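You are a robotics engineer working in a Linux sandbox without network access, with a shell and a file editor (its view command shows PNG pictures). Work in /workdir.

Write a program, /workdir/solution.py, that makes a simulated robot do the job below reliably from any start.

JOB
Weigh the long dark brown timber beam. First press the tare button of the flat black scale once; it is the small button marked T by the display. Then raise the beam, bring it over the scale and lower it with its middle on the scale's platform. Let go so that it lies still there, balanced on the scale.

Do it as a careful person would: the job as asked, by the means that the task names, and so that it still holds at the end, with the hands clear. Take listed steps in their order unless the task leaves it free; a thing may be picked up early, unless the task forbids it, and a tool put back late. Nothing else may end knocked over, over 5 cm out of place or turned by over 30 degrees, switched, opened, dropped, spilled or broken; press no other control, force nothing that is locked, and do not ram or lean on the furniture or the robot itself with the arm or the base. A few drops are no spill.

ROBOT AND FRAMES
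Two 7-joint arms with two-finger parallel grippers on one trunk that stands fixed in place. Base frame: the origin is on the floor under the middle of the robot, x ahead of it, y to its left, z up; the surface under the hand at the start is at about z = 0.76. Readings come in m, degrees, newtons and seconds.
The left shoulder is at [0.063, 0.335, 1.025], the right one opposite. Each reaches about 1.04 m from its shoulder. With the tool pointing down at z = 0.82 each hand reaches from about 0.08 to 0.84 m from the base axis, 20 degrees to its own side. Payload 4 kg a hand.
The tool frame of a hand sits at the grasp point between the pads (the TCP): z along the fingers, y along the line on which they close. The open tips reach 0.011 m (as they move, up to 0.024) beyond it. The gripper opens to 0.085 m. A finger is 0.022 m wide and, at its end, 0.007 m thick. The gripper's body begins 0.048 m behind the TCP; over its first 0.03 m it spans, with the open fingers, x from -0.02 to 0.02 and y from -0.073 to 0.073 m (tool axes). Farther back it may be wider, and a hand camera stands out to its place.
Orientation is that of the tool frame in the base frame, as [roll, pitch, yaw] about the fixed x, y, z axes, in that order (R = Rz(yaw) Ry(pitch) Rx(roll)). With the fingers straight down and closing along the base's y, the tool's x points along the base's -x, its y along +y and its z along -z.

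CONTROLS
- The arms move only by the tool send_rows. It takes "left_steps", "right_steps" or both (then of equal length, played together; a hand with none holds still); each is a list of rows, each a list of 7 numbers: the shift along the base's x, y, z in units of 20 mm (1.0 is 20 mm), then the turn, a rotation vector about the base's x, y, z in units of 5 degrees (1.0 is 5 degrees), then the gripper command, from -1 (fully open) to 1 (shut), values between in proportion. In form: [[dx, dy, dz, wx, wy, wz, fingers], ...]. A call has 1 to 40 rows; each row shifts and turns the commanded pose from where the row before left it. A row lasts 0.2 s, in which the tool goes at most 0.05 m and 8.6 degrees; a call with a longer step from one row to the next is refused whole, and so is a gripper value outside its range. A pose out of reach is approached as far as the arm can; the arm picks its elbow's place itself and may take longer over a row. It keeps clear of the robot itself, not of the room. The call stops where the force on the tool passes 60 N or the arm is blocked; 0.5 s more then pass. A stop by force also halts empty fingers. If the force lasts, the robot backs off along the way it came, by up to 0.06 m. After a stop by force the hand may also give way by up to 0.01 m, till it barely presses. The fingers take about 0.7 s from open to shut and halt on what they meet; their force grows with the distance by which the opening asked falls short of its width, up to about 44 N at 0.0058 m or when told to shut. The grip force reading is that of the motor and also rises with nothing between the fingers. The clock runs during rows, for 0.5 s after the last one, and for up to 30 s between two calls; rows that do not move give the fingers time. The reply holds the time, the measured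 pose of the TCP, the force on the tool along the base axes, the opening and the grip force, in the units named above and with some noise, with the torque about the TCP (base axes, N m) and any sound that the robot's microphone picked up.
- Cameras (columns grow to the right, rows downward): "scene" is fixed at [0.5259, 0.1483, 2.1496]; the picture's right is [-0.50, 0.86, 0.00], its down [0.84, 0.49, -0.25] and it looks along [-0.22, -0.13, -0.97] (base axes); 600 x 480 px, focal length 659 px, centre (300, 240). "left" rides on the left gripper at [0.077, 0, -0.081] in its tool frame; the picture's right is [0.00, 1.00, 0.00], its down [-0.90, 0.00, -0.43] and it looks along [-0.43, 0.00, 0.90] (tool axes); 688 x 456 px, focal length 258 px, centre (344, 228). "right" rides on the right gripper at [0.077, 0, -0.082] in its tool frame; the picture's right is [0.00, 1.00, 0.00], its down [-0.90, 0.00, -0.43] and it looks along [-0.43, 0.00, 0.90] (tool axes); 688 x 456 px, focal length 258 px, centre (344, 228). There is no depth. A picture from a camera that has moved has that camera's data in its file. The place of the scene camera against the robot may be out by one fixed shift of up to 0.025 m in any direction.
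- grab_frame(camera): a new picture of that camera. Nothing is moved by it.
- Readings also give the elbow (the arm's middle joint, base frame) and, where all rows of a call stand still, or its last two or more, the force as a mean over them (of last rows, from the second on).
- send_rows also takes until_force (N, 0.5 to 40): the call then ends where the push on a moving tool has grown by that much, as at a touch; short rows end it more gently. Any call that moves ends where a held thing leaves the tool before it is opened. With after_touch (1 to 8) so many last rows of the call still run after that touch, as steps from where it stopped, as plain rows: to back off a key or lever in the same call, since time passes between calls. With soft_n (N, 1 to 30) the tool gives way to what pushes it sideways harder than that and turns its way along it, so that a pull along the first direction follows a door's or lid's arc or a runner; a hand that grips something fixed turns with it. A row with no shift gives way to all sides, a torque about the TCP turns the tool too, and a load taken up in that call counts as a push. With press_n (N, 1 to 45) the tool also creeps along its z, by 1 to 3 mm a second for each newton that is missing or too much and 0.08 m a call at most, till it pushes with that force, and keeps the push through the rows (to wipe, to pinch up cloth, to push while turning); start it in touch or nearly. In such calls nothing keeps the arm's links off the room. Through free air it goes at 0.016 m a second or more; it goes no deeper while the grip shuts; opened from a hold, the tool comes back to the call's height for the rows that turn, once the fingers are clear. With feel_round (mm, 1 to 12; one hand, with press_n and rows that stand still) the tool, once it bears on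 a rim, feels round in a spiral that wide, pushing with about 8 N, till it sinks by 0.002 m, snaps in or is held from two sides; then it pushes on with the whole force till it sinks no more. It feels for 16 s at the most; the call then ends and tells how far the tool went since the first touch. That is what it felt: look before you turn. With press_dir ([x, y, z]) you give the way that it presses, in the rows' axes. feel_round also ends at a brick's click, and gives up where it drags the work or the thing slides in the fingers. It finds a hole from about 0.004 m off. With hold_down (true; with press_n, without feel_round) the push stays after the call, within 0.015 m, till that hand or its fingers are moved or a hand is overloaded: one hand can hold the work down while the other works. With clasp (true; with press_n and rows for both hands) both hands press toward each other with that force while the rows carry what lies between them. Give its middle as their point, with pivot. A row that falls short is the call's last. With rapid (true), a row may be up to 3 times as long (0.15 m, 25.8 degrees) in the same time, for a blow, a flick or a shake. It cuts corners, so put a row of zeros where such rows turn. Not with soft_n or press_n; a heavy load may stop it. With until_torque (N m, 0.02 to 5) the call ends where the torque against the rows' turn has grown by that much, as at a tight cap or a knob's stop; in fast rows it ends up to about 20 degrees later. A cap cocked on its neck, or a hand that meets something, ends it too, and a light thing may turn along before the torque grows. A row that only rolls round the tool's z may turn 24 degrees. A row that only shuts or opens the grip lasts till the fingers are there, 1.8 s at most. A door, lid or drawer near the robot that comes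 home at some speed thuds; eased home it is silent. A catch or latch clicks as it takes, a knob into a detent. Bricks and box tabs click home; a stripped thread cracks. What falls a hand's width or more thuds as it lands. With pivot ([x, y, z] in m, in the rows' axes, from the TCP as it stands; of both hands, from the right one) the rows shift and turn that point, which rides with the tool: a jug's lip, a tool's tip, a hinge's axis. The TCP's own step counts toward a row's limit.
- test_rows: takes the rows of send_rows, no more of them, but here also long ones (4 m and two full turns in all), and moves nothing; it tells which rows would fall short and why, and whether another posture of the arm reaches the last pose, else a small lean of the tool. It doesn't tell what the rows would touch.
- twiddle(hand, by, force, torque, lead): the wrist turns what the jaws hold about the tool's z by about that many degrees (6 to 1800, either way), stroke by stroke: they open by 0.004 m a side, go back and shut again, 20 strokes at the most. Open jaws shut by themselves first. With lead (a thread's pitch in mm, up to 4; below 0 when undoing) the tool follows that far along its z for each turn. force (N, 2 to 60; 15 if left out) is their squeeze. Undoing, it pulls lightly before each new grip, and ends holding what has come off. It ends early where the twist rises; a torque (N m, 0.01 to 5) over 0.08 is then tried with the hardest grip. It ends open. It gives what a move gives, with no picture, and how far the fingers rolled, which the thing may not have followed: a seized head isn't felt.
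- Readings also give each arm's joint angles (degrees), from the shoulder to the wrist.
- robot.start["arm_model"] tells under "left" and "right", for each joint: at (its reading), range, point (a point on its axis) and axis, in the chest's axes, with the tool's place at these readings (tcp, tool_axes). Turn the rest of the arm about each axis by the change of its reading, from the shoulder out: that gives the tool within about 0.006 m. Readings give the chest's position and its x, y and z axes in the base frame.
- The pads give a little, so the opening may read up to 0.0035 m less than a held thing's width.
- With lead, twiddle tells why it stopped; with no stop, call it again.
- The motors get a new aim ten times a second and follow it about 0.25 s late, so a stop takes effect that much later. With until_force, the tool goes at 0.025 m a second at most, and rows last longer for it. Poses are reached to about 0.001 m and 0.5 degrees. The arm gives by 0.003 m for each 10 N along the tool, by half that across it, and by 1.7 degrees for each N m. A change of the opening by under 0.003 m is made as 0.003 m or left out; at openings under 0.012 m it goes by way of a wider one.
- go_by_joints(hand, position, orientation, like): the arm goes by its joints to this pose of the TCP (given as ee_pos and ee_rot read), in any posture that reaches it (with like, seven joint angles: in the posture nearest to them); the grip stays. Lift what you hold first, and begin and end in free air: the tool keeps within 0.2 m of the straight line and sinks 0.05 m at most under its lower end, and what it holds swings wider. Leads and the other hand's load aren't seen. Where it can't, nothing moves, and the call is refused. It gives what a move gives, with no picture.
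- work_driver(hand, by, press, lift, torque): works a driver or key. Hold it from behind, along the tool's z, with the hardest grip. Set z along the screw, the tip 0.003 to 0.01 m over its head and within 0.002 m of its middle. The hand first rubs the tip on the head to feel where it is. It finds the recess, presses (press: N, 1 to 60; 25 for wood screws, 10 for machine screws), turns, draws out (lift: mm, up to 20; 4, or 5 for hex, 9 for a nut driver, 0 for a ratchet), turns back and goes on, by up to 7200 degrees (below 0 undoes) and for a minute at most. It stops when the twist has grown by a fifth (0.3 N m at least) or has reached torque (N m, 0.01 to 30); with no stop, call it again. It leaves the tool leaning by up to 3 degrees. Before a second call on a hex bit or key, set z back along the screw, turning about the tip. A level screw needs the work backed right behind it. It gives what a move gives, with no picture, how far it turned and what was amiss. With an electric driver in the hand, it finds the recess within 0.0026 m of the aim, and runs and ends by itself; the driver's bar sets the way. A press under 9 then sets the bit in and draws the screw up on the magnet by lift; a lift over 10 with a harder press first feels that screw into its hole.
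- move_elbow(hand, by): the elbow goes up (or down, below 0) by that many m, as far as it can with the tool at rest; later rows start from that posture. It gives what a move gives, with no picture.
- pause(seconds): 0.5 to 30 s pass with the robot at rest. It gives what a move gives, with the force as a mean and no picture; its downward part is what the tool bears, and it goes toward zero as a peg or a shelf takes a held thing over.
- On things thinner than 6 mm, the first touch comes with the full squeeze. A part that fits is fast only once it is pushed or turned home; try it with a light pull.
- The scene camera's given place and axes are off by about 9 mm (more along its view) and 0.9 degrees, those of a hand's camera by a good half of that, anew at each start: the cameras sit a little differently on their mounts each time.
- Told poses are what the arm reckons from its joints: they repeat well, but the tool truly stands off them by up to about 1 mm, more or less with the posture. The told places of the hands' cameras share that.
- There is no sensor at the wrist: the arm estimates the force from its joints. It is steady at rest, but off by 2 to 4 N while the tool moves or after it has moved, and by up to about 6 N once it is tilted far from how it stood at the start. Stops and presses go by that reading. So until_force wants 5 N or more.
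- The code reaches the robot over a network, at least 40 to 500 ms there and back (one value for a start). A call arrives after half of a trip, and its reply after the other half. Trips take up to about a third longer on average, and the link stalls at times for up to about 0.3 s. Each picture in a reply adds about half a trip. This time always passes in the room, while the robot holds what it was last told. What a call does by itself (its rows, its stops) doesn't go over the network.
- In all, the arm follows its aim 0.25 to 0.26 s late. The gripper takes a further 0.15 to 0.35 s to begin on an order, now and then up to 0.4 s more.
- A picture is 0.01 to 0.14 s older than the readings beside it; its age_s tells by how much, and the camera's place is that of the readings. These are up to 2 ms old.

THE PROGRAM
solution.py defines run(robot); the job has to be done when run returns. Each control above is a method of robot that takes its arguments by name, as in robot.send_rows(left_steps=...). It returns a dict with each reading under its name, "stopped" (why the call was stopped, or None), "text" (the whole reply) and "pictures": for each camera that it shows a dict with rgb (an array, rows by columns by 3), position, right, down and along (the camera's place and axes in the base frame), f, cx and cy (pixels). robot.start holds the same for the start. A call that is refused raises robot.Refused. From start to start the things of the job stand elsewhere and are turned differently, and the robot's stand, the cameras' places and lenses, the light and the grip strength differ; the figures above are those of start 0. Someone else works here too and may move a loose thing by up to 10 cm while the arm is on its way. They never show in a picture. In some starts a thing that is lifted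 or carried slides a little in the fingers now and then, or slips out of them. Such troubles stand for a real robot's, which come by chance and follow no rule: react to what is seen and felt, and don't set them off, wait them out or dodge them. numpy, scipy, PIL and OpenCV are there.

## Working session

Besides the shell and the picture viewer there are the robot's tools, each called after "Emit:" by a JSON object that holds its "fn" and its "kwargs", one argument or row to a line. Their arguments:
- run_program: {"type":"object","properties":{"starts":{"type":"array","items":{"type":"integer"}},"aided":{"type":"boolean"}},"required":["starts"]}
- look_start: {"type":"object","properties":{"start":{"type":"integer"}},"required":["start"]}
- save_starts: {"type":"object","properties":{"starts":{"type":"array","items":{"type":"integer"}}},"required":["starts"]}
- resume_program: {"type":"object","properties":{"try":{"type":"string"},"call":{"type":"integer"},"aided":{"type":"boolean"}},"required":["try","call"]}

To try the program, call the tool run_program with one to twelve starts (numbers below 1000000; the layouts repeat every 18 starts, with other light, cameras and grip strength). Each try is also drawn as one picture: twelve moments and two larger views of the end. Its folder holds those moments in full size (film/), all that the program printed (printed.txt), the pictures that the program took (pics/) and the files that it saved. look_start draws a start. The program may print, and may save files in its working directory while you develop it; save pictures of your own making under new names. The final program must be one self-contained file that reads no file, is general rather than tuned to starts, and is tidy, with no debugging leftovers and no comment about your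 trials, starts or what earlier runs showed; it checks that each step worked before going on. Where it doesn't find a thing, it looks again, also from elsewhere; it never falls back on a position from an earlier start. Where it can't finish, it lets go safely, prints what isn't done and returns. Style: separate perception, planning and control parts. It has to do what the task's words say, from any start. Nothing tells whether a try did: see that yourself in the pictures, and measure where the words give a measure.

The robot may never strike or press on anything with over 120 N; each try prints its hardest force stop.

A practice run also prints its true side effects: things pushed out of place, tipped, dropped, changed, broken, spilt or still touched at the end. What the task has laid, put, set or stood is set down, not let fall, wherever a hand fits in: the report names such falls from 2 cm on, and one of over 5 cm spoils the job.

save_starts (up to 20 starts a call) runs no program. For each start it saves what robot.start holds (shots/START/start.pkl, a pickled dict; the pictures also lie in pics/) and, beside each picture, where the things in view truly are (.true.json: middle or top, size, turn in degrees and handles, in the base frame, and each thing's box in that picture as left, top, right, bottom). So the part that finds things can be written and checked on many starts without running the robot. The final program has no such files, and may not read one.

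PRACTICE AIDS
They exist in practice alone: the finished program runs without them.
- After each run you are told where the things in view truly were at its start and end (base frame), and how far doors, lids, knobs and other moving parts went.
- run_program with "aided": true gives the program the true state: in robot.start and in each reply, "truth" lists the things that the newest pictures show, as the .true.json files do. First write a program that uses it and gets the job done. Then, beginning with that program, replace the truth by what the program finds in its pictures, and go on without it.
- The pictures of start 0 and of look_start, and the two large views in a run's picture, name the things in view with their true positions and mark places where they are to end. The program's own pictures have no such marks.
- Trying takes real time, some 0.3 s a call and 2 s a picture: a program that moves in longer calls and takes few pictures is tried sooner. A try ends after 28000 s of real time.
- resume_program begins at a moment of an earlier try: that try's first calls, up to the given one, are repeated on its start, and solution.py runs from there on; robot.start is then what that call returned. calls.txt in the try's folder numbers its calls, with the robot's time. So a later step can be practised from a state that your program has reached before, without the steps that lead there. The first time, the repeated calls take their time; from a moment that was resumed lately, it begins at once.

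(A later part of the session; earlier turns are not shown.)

```bash
cd /workdir && ls runs/003_start9 runs/003_start9/pics | head -80; cut -c1-220 runs/003_start9/printed.txt | grep -v '^    \[\]' | head -150
```

```text
runs/003_start9:
calls.txt
film
film.png
log.pkl
pics
printed.txt
solution.py

runs/003_start9/pics:
000_left.json
000_left.png
000_right.json
000_right.png
000_scene.json
000_scene.png
002_right.json
002_right.png
004_right.json
004_right.png
007_right.json
007_right.png
009_right.json
009_right.png
037_right.json
037_right.png
040_right.json
040_right.png
043_right.json
043_right.png
046_left.json
046_left.png
047_scene.json
047_scene.png
049_left.json
049_left.png
052_left.json
052_left.png
055_left.json
055_left.png
059_left.json
059_left.png
062_left.json
062_left.png
068_left.json
068_left.png
069_right.json
069_right.png
070_scene.json
070_scene.png
075_left.json
075_left.png
077_left.json
077_left.png
078_right.json
078_right.png
079_scene.json
079_scene.png
<class 'list'> [{'name': 'kitchen scale tare button', 'centre': [0.384, -0.325, 0.779], 'handles': [[0.384, -0.325, 0.781]], 'moves': 'slides', 'axis': [0.0, 0.0, -1.0], 'now': -0.0, 'shut_open': [0.0, 0.002]}, {'name': 
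view t 1.0 stop None [0.4434, -0.2748, 1.0313] [-179.8, -0.1, 180.0] F [-0.1, -0.1, 1.3] T [0.01, -0.13, 0.24] gap 0.0852 0.1 [-42.8, 37.1, -86.9, 94.0, 37.2, 85.1, 132.9] []
    err [-0.0006  0.0002  0.0003]
time_s: 1.0
left_ee_pos: [0.5297, 0.1193, 1.0273]
left_ee_rot: [-180.0, 0.0, 179.9]
left_wrist_force: [0.6, -1.2, -0.5]
left_torque: [0.19, 0.12, 0.12]
left_finger_gap: 0.0852
left_finger_force: 0.0
left_joint angles: [6.5, 32.8, -32.2, 70.0, 17.0, 81.8, 143.2]
left_elbow: [0.2851, 0.3108, 1.3801]
right_ee_pos: [0.4434, -0.2748, 1.0313]
right_ee_rot: [-179.8, -0.1, 180.0]
right_wrist_force: [-0.1, -0.1, 1.3]
right_torque: [0.01, -0.13, 0.24]
right_finger_gap: 0.0852
right_finger_force: 0.1
right_joint angles: [-42.8, 37.1, -86.9, 94.0, 37.2, 85.1, 132.9]
right_elbow: [0.2339, -0.5069, 1.364]
right joints allow a turn about the tool's z of: [340.0, -70.0]
chest position: [0.0, 0.0001, 1.0249]
chest axes: [[1.0, 0.0, 0.0], [0.0, 1.0, 0.0], [0.0, 0.0, 1.0]]
dict_keys(['stopped', 'text', 'time_s', 'left_ee_pos', 'left_ee_rot', 'left_wrist_force', 'left_torque', 'left_finger_gap', 'left_finger_force', 'left_joint angles', 'left_elbow', 'right_ee_pos', 'right_ee_rot', 'right_w
taken
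dict_keys(['stopped', 'text', 'taken', 'truth', 'pictures'])
view2 t 3.0 stop None [0.3843, -0.3252, 0.88] [179.9, 0.0, 180.0] F [-0.4, 1.9, 1.1] T [-0.26, 0.09, 0.01] gap 0.0852 0.0 [-51.0, 43.1, -80.0, 121.2, 50.1, 61.3, 124.8] []
    err [ 0.0003 -0.0002 -0.001 ]
grip t 5.1 stop None [0.3843, -0.3253, 0.8804] [180.0, 0.0, 180.0] F [-0.3, 1.9, 0.8] T [-0.29, 0.12, -0.01] gap 0.0 23.1 [-51.1, 43.1, -80.1, 121.2, 50.0, 61.3, 124.8] []
near t 6.1 stop None [0.384, -0.3248, 0.8208] [179.9, 0.0, 180.0] F [1.9, 1.2, 2.2] T [-0.1, 0.36, 0.09] gap 0.0 22.5 [-45.5, 48.4, -71.2, 125.6, 60.4, 54.3, 116.8] []
    err [ 0.      0.0002 -0.0002]
pause t 7.3 stop None [0.384, -0.3249, 0.821] [180.0, 0.0, 180.0] F [1.7, 1.4, 2.5] T [-0.13, 0.31, 0.1] gap 0.0 22.5 [-45.4, 48.3, -71.2, 125.6, 60.4, 54.3, 116.7] []
step t 8.5 stop None [0.3841, -0.3246, 0.8199] [180.0, 0.0, 180.0] F [2.0, 1.6, 2.0] T [-0.18, 0.36, 0.05] gap 0.0 22.2 [-45.3, 48.4, -71.0, 125.7, 60.6, 54.2, 116.6] []
step t 9.6 stop None [0.3837, -0.3248, 0.8187] [180.0, 0.0, 180.0] F [1.1, 2.4, 2.0] T [-0.26, 0.25, 0.0] gap 0.0 22.5 [-45.2, 48.5, -70.9, 125.7, 60.8, 54.1, 116.5] []
step t 10.8 stop None [0.3839, -0.3249, 0.8181] [180.0, 0.0, 180.0] F [1.2, 1.1, 2.6] T [-0.04, 0.26, 0.09] gap 0.0 21.9 [-45.1, 48.5, -70.7, 125.8, 61.0, 53.9, 116.3] []
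step t 12.0 stop None [0.3842, -0.3258, 0.8168] [180.0, 0.0, 180.0] F [1.0, 1.4, 3.1] T [-0.24, 0.24, 0.1] gap 0.0 22.6 [-45.2, 48.7, -70.5, 125.8, 61.2, 53.9, 116.4] []
step t 13.1 stop None [0.3841, -0.3257, 0.816] [180.0, 0.0, 180.0] F [0.3, 1.5, 2.8] T [-0.29, 0.11, 0.13] gap 0.0 22.8 [-45.0, 48.8, -70.4, 125.9, 61.4, 53.8, 116.2] []
step t 14.3 stop None [0.3841, -0.3258, 0.8149] [180.0, 0.0, 180.0] F [-0.1, 0.6, 2.9] T [-0.21, 0.01, 0.16] gap 0.0 22.6 [-44.9, 48.8, -70.2, 125.9, 61.6, 53.6, 116.1] []
step t 15.5 stop None [0.3841, -0.3256, 0.814] [180.0, 0.0, 180.0] F [-0.9, 0.6, 3.1] T [-0.3, 0.01, 0.18] gap 0.0 22.6 [-44.8, 48.9, -70.0, 126.0, 61.8, 53.5, 115.9] []
step t 16.6 stop None [0.3841, -0.3257, 0.8128] [180.0, 0.0, 180.0] F [-0.8, 0.8, 2.8] T [-0.28, -0.01, 0.15] gap 0.0 22.4 [-44.7, 49.0, -69.9, 126.0, 62.0, 53.4, 115.8] []
step t 17.8 stop None [0.3842, -0.3256, 0.8121] [180.0, 0.0, 180.0] F [-0.8, 0.9, 1.6] T [-0.24, 0.01, 0.21] gap 0.0 22.8 [-44.6, 49.1, -69.7, 126.1, 62.1, 53.3, 115.6] []
step t 19.0 stop None [0.3842, -0.3256, 0.811] [180.0, 0.0, 180.0] F [-1.0, 0.0, 1.5] T [-0.11, -0.07, 0.16] gap 0.0 22.1 [-44.5, 49.2, -69.5, 126.1, 62.3, 53.2, 115.5] []
step t 20.1 stop None [0.3841, -0.3255, 0.81] [180.0, 0.0, 180.0] F [-1.7, 0.8, 0.8] T [-0.22, -0.11, 0.16] gap 0.0 22.9 [-44.4, 49.3, -69.4, 126.2, 62.5, 53.1, 115.4] []
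step t 21.3 stop None [0.3842, -0.3258, 0.8088] [180.0, 0.0, 180.0] F [-1.1, 0.0, 0.6] T [-0.05, -0.02, 0.23] gap 0.0 22.7 [-44.4, 49.4, -69.2, 126.3, 62.7, 52.9, 115.2] []
step t 22.5 stop None [0.3841, -0.3255, 0.8079] [180.0, 0.0, 180.0] F [-0.4, 1.0, 1.8] T [-0.23, 0.15, 0.12] gap 0.0 22.2 [-44.3, 49.5, -69.0, 126.3, 62.9, 52.8, 115.1] []
step t 23.6 stop None [0.384, -0.3256, 0.8066] [180.0, 0.0, 180.0] F [-1.0, 0.8, 1.5] T [-0.2, 0.06, 0.11] gap 0.0 22.2 [-44.2, 49.6, -68.9, 126.4, 63.1, 52.7, 114.9] []
step t 24.8 stop None [0.3843, -0.3258, 0.806] [180.0, 0.0, 180.0] F [-0.3, 1.6, 1.3] T [-0.23, 0.11, 0.12] gap 0.0 22.9 [-44.1, 49.6, -68.7, 126.4, 63.3, 52.6, 114.8] []
step t 25.9 stop None [0.384, -0.3257, 0.8048] [180.0, 0.0, 180.0] F [-0.3, 1.9, 1.7] T [-0.33, 0.1, 0.03] gap 0.0 23.3 [-44.0, 49.7, -68.5, 126.5, 63.5, 52.5, 114.6] []
step t 27.1 stop None [0.3843, -0.3257, 0.8042] [180.0, 0.0, 180.0] F [0.0, 2.1, 3.0] T [-0.34, 0.1, 0.06] gap 0.0 17.8 [-43.9, 49.8, -68.4, 126.5, 63.7, 52.4, 114.5] []
step t 28.3 stop None [0.3842, -0.3259, 0.8036] [180.0, 0.0, 180.0] F [-0.1, 2.5, 3.3] T [-0.36, 0.14, 0.04] gap 0.0 18.0 [-43.8, 49.9, -68.3, 126.5, 63.8, 52.4, 114.4] []
step t 29.4 stop None [0.3842, -0.3258, 0.8029] [180.0, 0.0, 180.0] F [0.4, 2.2, 4.0] T [-0.34, 0.27, 0.0] gap 0.0 18.2 [-43.7, 49.9, -68.2, 126.6, 63.9, 52.3, 114.3] []
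    ['heard: click']
step t 30.6 stop None [0.3842, -0.3258, 0.8025] [180.0, 0.0, 180.0] F [0.4, 2.1, 4.6] T [-0.36, 0.27, 0.01] gap 0.0 18.0 [-43.7, 50.0, -68.1, 126.6, 64.0, 52.2, 114.2] []
step t 31.8 stop None [0.3842, -0.3258, 0.8024] [180.0, 0.0, 180.0] F [-0.3, 2.0, 7.7] T [-0.36, 0.26, 0.01] gap 0.0 18.0 [-43.7, 50.0, -68.0, 126.6, 64.1, 52.2, 114.2] []
step t 32.9 stop None [0.3842, -0.3257, 0.802] [-179.9, 0.0, 180.0] F [-0.6, 1.7, 10.5] T [-0.36, 0.3, -0.01] gap 0.0 18.3 [-43.6, 50.0, -68.0, 126.6, 64.1, 52.2, 114.2] []
{'name': 'kitchen scale tare button', 'centre': [0.384, -0.325, 0.777], 'handles': [[0.384, -0.325, 0.778]], 'moves': 'slides', 'axis': [0.0, 0.0, -1.0], 'now': 0.002, 'shut_open': [0.0, 0.002]}
up t 34.2 stop None [0.3836, -0.325, 0.8775] [180.0, 0.1, 180.0] F [1.7, 2.3, 1.6] T [-0.46, 0.17, -0.16] gap 0.0 22.9 [-50.8, 43.1, -79.6, 121.7, 50.4, 60.7, 124.4] []
    err [-0.0004  0.     -0.0035]
time_s: 34.2
left_ee_pos: [0.5297, 0.1193, 1.0272]
left_ee_rot: [-180.0, 0.0, 179.9]
left_wrist_force: [0.3, -1.4, 0.4]
left_torque: [0.23, 0.05, 0.15]
left_finger_gap: 0.0852
left_finger_force: 0.1
left_joint angles: [6.4, 32.9, -32.3, 70.0, 17.0, 81.8, 143.2]
left_elbow: [0.2848, 0.311, 1.38]
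right_ee_pos: [0.3836, -0.325, 0.8775]
right_ee_rot: [180.0, 0.1, 180.0]
right_wrist_force: [1.7, 2.3, 1.6]
right_torque: [-0.46, 0.17, -0.16]
right_finger_gap: 0.0
right_finger_force: 22.9
right_joint angles: [-50.8, 43.1, -79.6, 121.7, 50.4, 60.7, 124.4]
right_elbow: [0.2301, -0.556, 1.3369]
right joints allow a turn about the tool's z of: [360.0, -80.0]
chest position: [0.0, 0.0001, 1.0249]
chest axes: [[1.0, 0.0, 0.0], [0.0, 1.0, 0.0], [0.0, 0.0, 1.0]]
grip t 35.9 stop None [0.3837, -0.3247, 0.8774] [179.9, 0.0, 180.0] F [1.7, 2.5, 1.9] T [-0.48, 0.16, -0.17] gap 0.0852 0.2 [-50.7, 43.1, -79.6, 121.6, 50.3, 60.7, 124.4] []
park t 38.2 stop None [0.4379, -0.5207, 1.0286] [179.7, 0.0, -180.0] F [-0.3, 2.7, 2.7] T [-0.36, 0.09, 0.05] gap 0.0852 0.1 [-72.5, 45.6, -90.5, 88.0, 45.3, 91.7, 163.6] []
    err [-0.0001 -0.0007  0.0006]
lview t 40.3 stop None [0.5051, 0.3094, 1.0807] [-179.9, 0.1, 179.9] F [-1.3, -2.0, 0.1] T [0.33, -0.3, 0.05] gap 0.0852 0.1 [-19.4, 21.6, -33.1, 77.0, 11.5, 84.7, 167.2] []
    err [ 0.0001 -0.0006  0.0007]
lview2 t 44.1 stop None [0.5053, 0.3093, 1.0292] [179.5, -17.9, -82.8] F [-0.5, -0.7, 0.6] T [0.13, -0.14, 0.07] gap 0.0852 0.1 [-20.8, 20.9, -15.7, 87.7, -13.0, 72.8, 92.9] []
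    err [ 0.0003 -0.0007 -0.0008]
lview3 t 46.0 stop None [0.5053, 0.3095, 0.8494] [-179.9, -18.4, -83.3] F [0.4, -0.6, -0.2] T [0.12, 0.09, 0.0] gap 0.0852 0.1 [-21.4, 34.6, -16.5, 104.5, -13.4, 43.1, 100.9] []
    err [ 0.0003 -0.0005 -0.0006]
lview3 t 46.8 stop None [0.5048, 0.3106, 0.8506] [-180.0, -17.8, -82.8] F [-0.1, -1.4, 1.8] T [0.35, 0.08, 0.05] gap 0.0852 0.0 [-20.9, 34.2, -16.0, 104.6, -13.1, 43.1, 99.9] []
    err [-0.0002  0.0006  0.0006]
down t 48.4 stop None [0.5048, 0.3097, 0.7839] [-180.0, -17.9, -82.8] F [0.3, -0.5, 0.3] T [0.19, 0.05, 0.06] gap 0.0852 0.0 [-20.3, 41.8, -15.5, 107.2, -14.0, 33.2, 103.2] []
    err [-0.0002 -0.0003 -0.0001]
grip t 50.4 stop None [0.5047, 0.3098, 0.7838] [180.0, -17.8, -83.2] F [-0.2, 1.6, 1.5] T [-0.26, 0.22, 0.0] gap 0.0621 28.3 [-20.3, 41.9, -15.5, 107.1, -13.7, 33.4, 103.3] []
pause t 51.4 stop None [0.5046, 0.3098, 0.7838] [180.0, -17.8, -83.2] F [-1.0, 0.7, 1.6] T [0.02, -0.19, 0.1] gap 0.0621 27.4 [-20.3, 41.9, -15.5, 107.2, -13.7, 33.4, 103.3] []
lift t 53.1 stop None [0.5058, 0.3105, 0.8251] [-179.8, -18.3, -83.1] F [-0.4, -0.3, -4.6] T [0.24, -0.21, 0.1] gap 0.0621 27.9 [-21.2, 37.1, -16.1, 105.7, -13.7, 39.3, 102.0] []
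    err [0.0008 0.0005 0.0001]
pause t 54.2 stop None [0.5054, 0.3099, 0.8244] [-179.9, -18.3, -83.1] F [0.0, -0.1, -5.6] T [0.24, -0.01, 0.15] gap 0.0621 28.0 [-21.1, 37.2, -16.1, 105.8, -13.7, 39.2, 102.0] []
{'name': 'timber batten', 'centre': [0.506, 0.31, 0.821], 'size': [0.507, 0.062, 0.04], 'yaw': -83.0, 'tilt': 1, 'foot_top_z': [0.798, 0.843]}
align t 55.1 stop None [0.4881, 0.3104, 0.8257] [180.0, -18.0, -89.5] F [0.1, -1.2, -5.3] T [0.32, 0.02, 0.0] gap 0.0621 27.3 [-22.3, 36.7, -17.6, 106.9, -11.5, 40.6, 106.2] []
    err [0.0001 0.0004 0.0007]
every row is in reach
carry t 61.9 stop None [0.488, -0.2686, 0.8247] [-180.0, -18.2, -90.5] F [-2.4, 0.4, -4.9] T [0.16, -0.2, 0.16] gap 0.0621 27.9 [48.4, 60.7, -2.7, 50.3, -11.4, 55.7, 46.4] []
    err [ 0.      0.0014 -0.0003]
pause t 62.9 stop None [0.4878, -0.2685, 0.8247] [-180.0, -18.1, -90.5] F [-2.3, 0.5, -5.2] T [0.15, -0.18, 0.14] gap 0.0621 27.9 [48.4, 60.7, -2.7, 50.3, -11.4, 55.7, 46.3] []
{'name': 'timber batten', 'centre': [0.489, -0.268, 0.817], 'size': [0.507, 0.062, 0.04], 'yaw': -90.0, 'tilt': 0, 'foot_top_z': [0.795, 0.839]}
lower t 66.0 stop stopped in row 11 (left hand): the force on the tool changed by as much as was asked; the commanded pose now lies on the row's line, as far along as the tool got [0.4881, -0.2694, 0.8051] [180.0, -18.0,
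    err [0.0001 0.0006 0.0121]
time_s: 66.0
left_ee_pos: [0.4881, -0.2694, 0.8051]
left_ee_rot: [180.0, -18.0, -90.0]
left_wrist_force: [0.6, 1.0, -3.5]
left_torque: [-0.33, 0.06, 0.03]
left_finger_gap: 0.0621
left_finger_force: 27.4
left_joint angles: [48.5, 62.1, -2.8, 50.8, -11.3, 53.7, 46.1]
left_elbow: [0.3101, 0.055, 1.2219]
right_ee_pos: [0.438, -0.52, 1.0283]
right_ee_rot: [179.9, 0.0, -179.9]
right_wrist_force: [0.7, 0.4, 0.8]
right_torque: [-0.08, 0.25, -0.01]
right_finger_gap: 0.0852
right_finger_force: 0.0
right_joint angles: [-72.3, 45.5, -90.4, 88.2, 45.4, 91.6, 163.4]
right_elbow: [0.138, -0.6149, 1.3251]
left joints allow a turn about the tool's z of: [150.0, -240.0]
chest position: [0.0001, 0.0001, 1.0249]
chest axes: [[1.0, 0.0, -0.0001], [0.0, 1.0, 0.0], [0.0001, 0.0, 1.0]]
stopped in row 11 (left hand): the force on the tool changed by as much as was asked; the commanded pose now lies on the row's line, as far along as the tool got
pause t 67.1 stop None [0.4881, -0.2695, 0.8052] [180.0, -17.9, -90.0] F [0.9, 2.2, -5.1] T [-0.35, 0.06, 0.08] gap 0.0621 27.9 [48.6, 62.2, -2.8, 50.7, -11.3, 53.9, 46.0] []
grip t 68.2 stop None [0.4883, -0.2695, 0.8055] [180.0, -18.0, -90.0] F [-0.7, 0.7, 0.4] T [0.1, -0.16, 0.13] gap 0.0852 0.0 [48.5, 62.2, -2.8, 50.6, -11.3, 53.9, 46.1] []
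up t 70.1 stop None [0.4885, -0.2297, 0.9547] [-180.0, -17.9, -90.0] F [-0.3, -1.2, 1.4] T [0.35, -0.1, -0.15] gap 0.0852 0.0 [45.8, 49.9, -3.5, 48.9, -9.9, 68.2, 44.8] []
    err [ 0.0002 -0.0002 -0.0008]
{'name': 'timber batten', 'centre': [0.489, -0.27, 0.798], 'size': [0.507, 0.062, 0.04], 'yaw': -90.0, 'tilt': 0, 'foot_top_z': [0.778, 0.818]}
```

View /workdir/runs/003_start9/film.png

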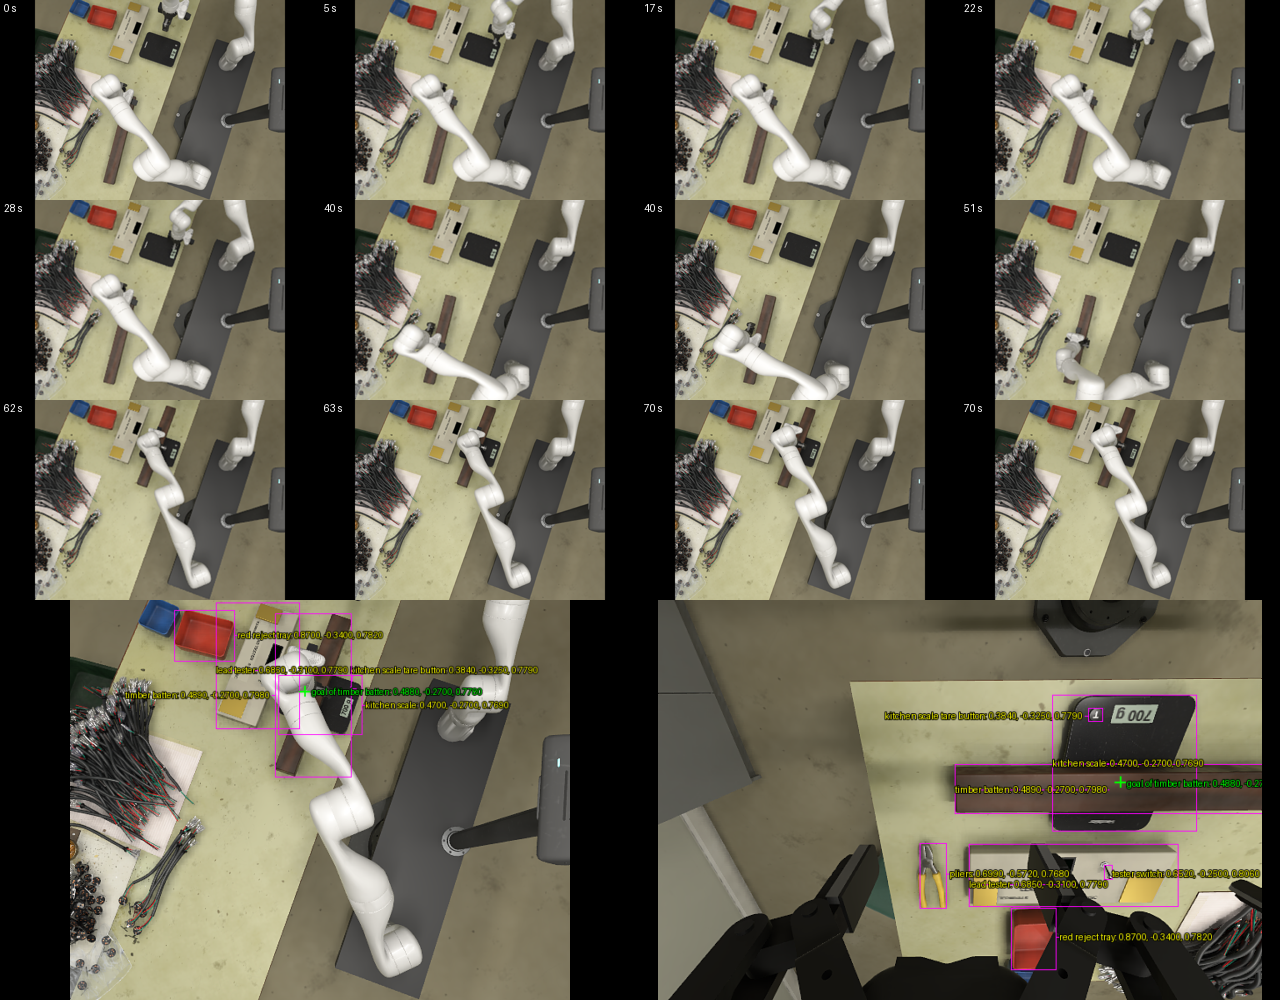

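```bash
cd /workdir && cat > dev/grid.py <<'E'
import sys,cv2,numpy as np
out=sys.argv[1]; cols=int(sys.argv[2]); sc=float(sys.argv[3]); ims=[]
for f in sys.argv[4:]:
    im=cv2.imread(f); c=np.zeros((480,688,3),np.uint8); h,w=im.shape[:2]; c[:h,:w]=im[:480,:688]
    cv2.putText(c,f.split('/')[-1][:-4] if 'runs' not in f else f.split('/')[1][-8:]+' '+f.split('/')[-1][:-4],(5,474),0,0.6,(0,255,255),2)
    ims.append(cv2.resize(c,None,fx=sc,fy=sc,interpolation=cv2.INTER_AREA))
while len(ims)%cols: ims.append(np.zeros_like(ims[0]))
cv2.imwrite(out,np.vstack([np.hstack(ims[i:i+cols]) for i in range(0,len(ims),cols)]))
E
P=runs/003_start9/pics; python3 dev/grid.py dev/g.png 3 0.9 $P/{004_right,007_right,009_right,046_left,049_left,052_left,059_left,068_left,077_left}.png
```

```text
(no output)
```

View /workdir/dev/g.png

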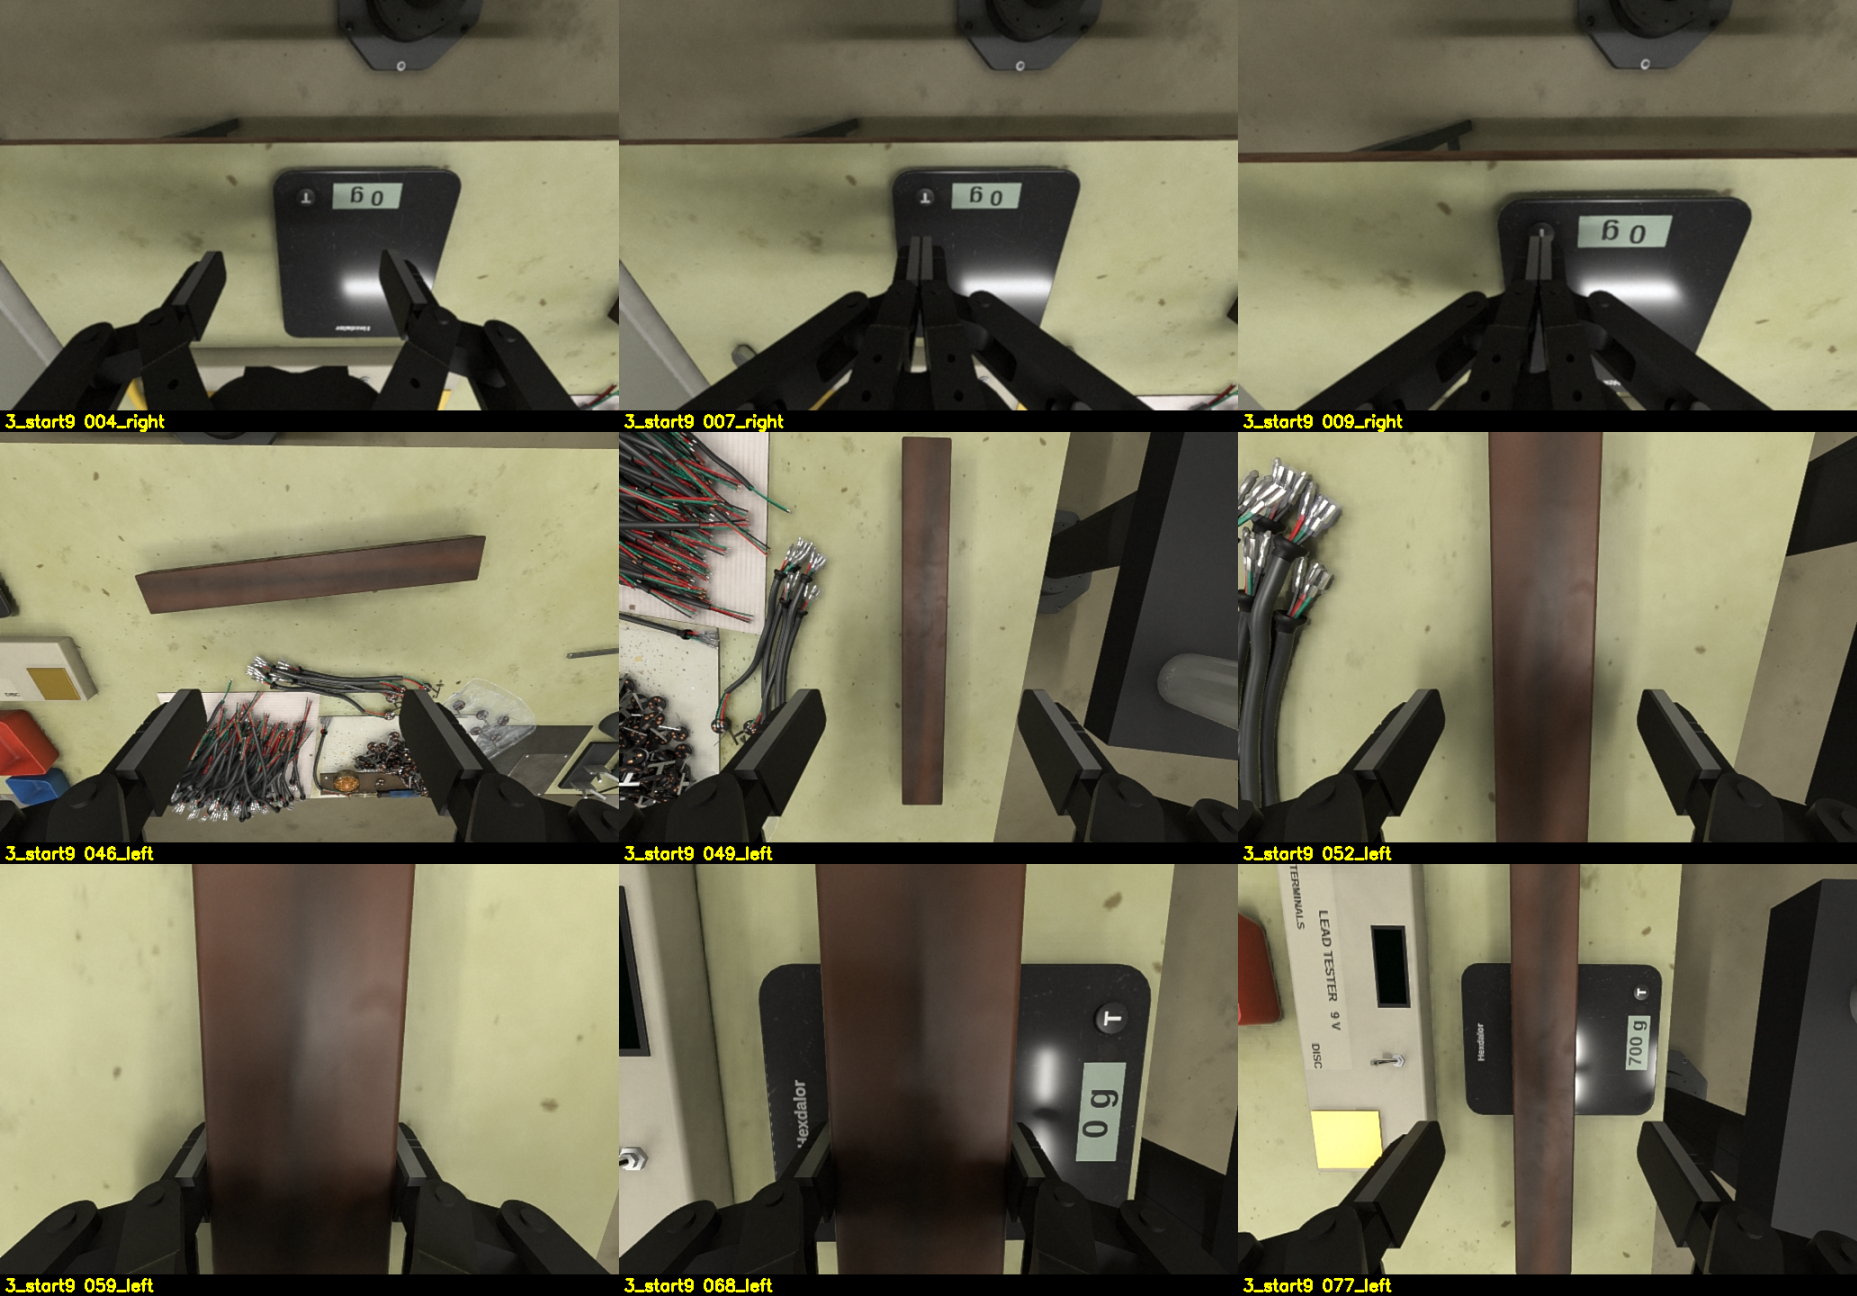

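```bash
cd /workdir && df -h . | tail -1; cat > solution.py <<'E'
import numpy as np, pickle
from scipy.spatial.transform import Rotation as Ro
np.set_printoptions(precision=4,suppress=True,linewidth=200)
DOWN=np.diag([-1.,1,-1])
def Rz(a): return Ro.from_euler('z',a,degrees=True).as_matrix()
def Rx(a): return Ro.from_euler('x',a,degrees=True).as_matrix()
BEAM,SCALE,BTN,PAN='timber batten','kitchen scale','kitchen scale tare button','kitchen scale pan'
class B:
    def __init__(s,robot):
        s.r=robot; s.last=robot.start; s.grip={'left':-1,'right':-1}; s.T={}; s.log=[]; s.seen=None; s.up(robot.start,'start')
    def up(s,rep,tag):
        if 'left_ee_pos' in rep: s.last=rep
        for t in rep.get('truth') or []: s.T[t['name']]=t
        if rep.get('pictures'): s.log.append((tag,{k:v for k,v in s.last.items() if k not in('pictures','truth')},rep['pictures'],{k:s.T.get(k) for k in(BEAM,SCALE,BTN,PAN)}))
        now=str([(s.T[k]['centre'],s.T[k]['yaw'],s.T[k]['tilt']) for k in(BEAM,SCALE)])
        if now!=s.seen: print('   TRUTH',tag,now); s.seen=now
        return rep
    def pose(s,h): return np.array(s.last[h+'_ee_pos']),Ro.from_euler('xyz',s.last[h+'_ee_rot'],degrees=True).as_matrix()
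    def n(s,h,p,R,v,w=7):
        p0,R0=s.pose(h); d=np.array(p)-p0; rv=Ro.from_matrix(R@R0.T).as_rotvec(degrees=True)
        return max(1,int(np.ceil(max(np.linalg.norm(d)/v,np.linalg.norm(rv)/w))))
    def rows(s,h,p,R,n):
        p0,R0=s.pose(h); d=np.array(p)-p0; rv=Ro.from_matrix(R@R0.T).as_rotvec(degrees=True)
        return [[*map(float,d/n/0.02),*map(float,rv/n/5),s.grip[h]]]*n
    def show(s,tag,h):
        l=s.last; print(tag,'t',l['time_s'],l[h+'_ee_pos'],'F',l[h+'_wrist_force'],'T',l[h+'_torque'],'gap',l[h+'_finger_gap'],l[h+'_finger_force'],np.round(l[h+'_joint angles']).astype(int),[x for x in l['text'].split('\n') if not x.startswith(('left','right','chest','time'))])
    def move(s,tag,h,p,R,v=0.03,extra=[],**k):
        rep=s.up(s.r.send_rows(**{h+'_steps':s.rows(h,p,R,s.n(h,p,R,v))+extra},**k),tag); s.show(tag,h); return rep
    def both(s,tag,l,r,v=0.03):
        n=max(s.n('left',*l,v),s.n('right',*r,v))
        s.up(s.r.send_rows(left_steps=s.rows('left',*l,n),right_steps=s.rows('right',*r,n)),tag); s.show(tag,'left'); s.show(tag,'right')
    def fingers(s,h,g,n=1):
        s.grip[h]=g; s.up(s.r.send_rows(**{h+'_steps':[[0,0,0,0,0,0,g]]*n}),'grip'); s.show('grip',h)
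    def look(s,cs,tag):
        for c in cs.split(): s.up(s.r.grab_frame(camera=c),tag)
    def btn(s): return np.array(s.T[BTN]['handles'][0])
    def beam(s): return np.array(s.T[BEAM]['centre']),s.T[BEAM]['yaw']%180-90
def run(robot):
    b=B(robot)
    b.both('survey',([0.46,0.27,1.12],DOWN),([0.42,-0.25,1.08],DOWN)); b.look('left right scene','survey')
    b.move('hover','right',b.btn()+[0,0,0.12],DOWN); b.look('right','hover')
    b.grip['right']=1
    b.move('near','right',b.btn()+[0,0,0.07],DOWN,v=0.01); b.look('right','near')
    b.move('near2','right',b.btn()+[0,0,0.035],DOWN,v=0.015)
    b.move('press','right',b.btn()+[0,0,0.012],DOWN,v=0.002,until_force=7,after_touch=2,extra=[[0,0,0.5,0,0,0,1],[0,0,1,0,0,0,1]])
    b.grip['right']=-1
    pan=np.array(b.T[PAN]['top'])
    b.move('up','right',b.btn()+[0,0,0.10],DOWN)
    c,a=b.beam(); G=Rx(-25)@Rz(90)@DOWN
    W=Rx(25)@DOWN
    b.both('view',(c+[0,0,0.27],Rz(a)@G),([pan[0]-0.01,pan[1]-0.17,1.08],W)); b.look('left right','view')
    c,a=b.beam()
    b.move('hover','left',c+[0,0,0.06],Rz(a)@G); b.look('left right','hover')
    c,a=b.beam()
    b.move('hover','left',c+[0,0,0.06],Rz(a)@G); R=Rz(a)@G
    b.move('down','left',c+[0,0,0.008],R,v=0.005,until_force=10)
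    b.fingers('left',1)
    b.move('lift','left',c+[0,0,0.045],R,v=0.01); b.look('left right','lift')
    b.move('align','left',[pan[0],c[1],c[2]+0.045],G,v=0.02)
    pan=np.array(b.T[PAN]['top'])
    for k,y in enumerate([pan[1]+0.3,pan[1]+0.15,pan[1]]):
        if b.last['left_finger_gap']<0.05: break
        b.move('carry','left',[pan[0],y,c[2]+0.045],G,v=0.02); b.look('left right','carry%d'%k)
    if b.last['left_finger_gap']>0.05:
        b.move('lower','left',[pan[0],pan[1],pan[2]+0.015],G,v=0.002,until_force=6)
        for i in range(4):
            b.up(robot.send_rows(left_steps=[[0,0,-0.05,0,0,0,1]]+[[0,0,0,0,0,0,1]]*2),'s'); b.show('step','left')
            if b.last['left_wrist_force'][2]>0: break
    b.fingers('left',-1)
    b.move('up','left',b.pose('left')[0]+[0,0,0.05],G)
    b.move('up','left',b.pose('left')[0]+[0,0.03,0.2],G); b.look('left right scene','end')
    pickle.dump(b.log,open('log.pkl','wb'))
E
```

```text
/dev/vda        252G  1.6G   80G   2% /
```

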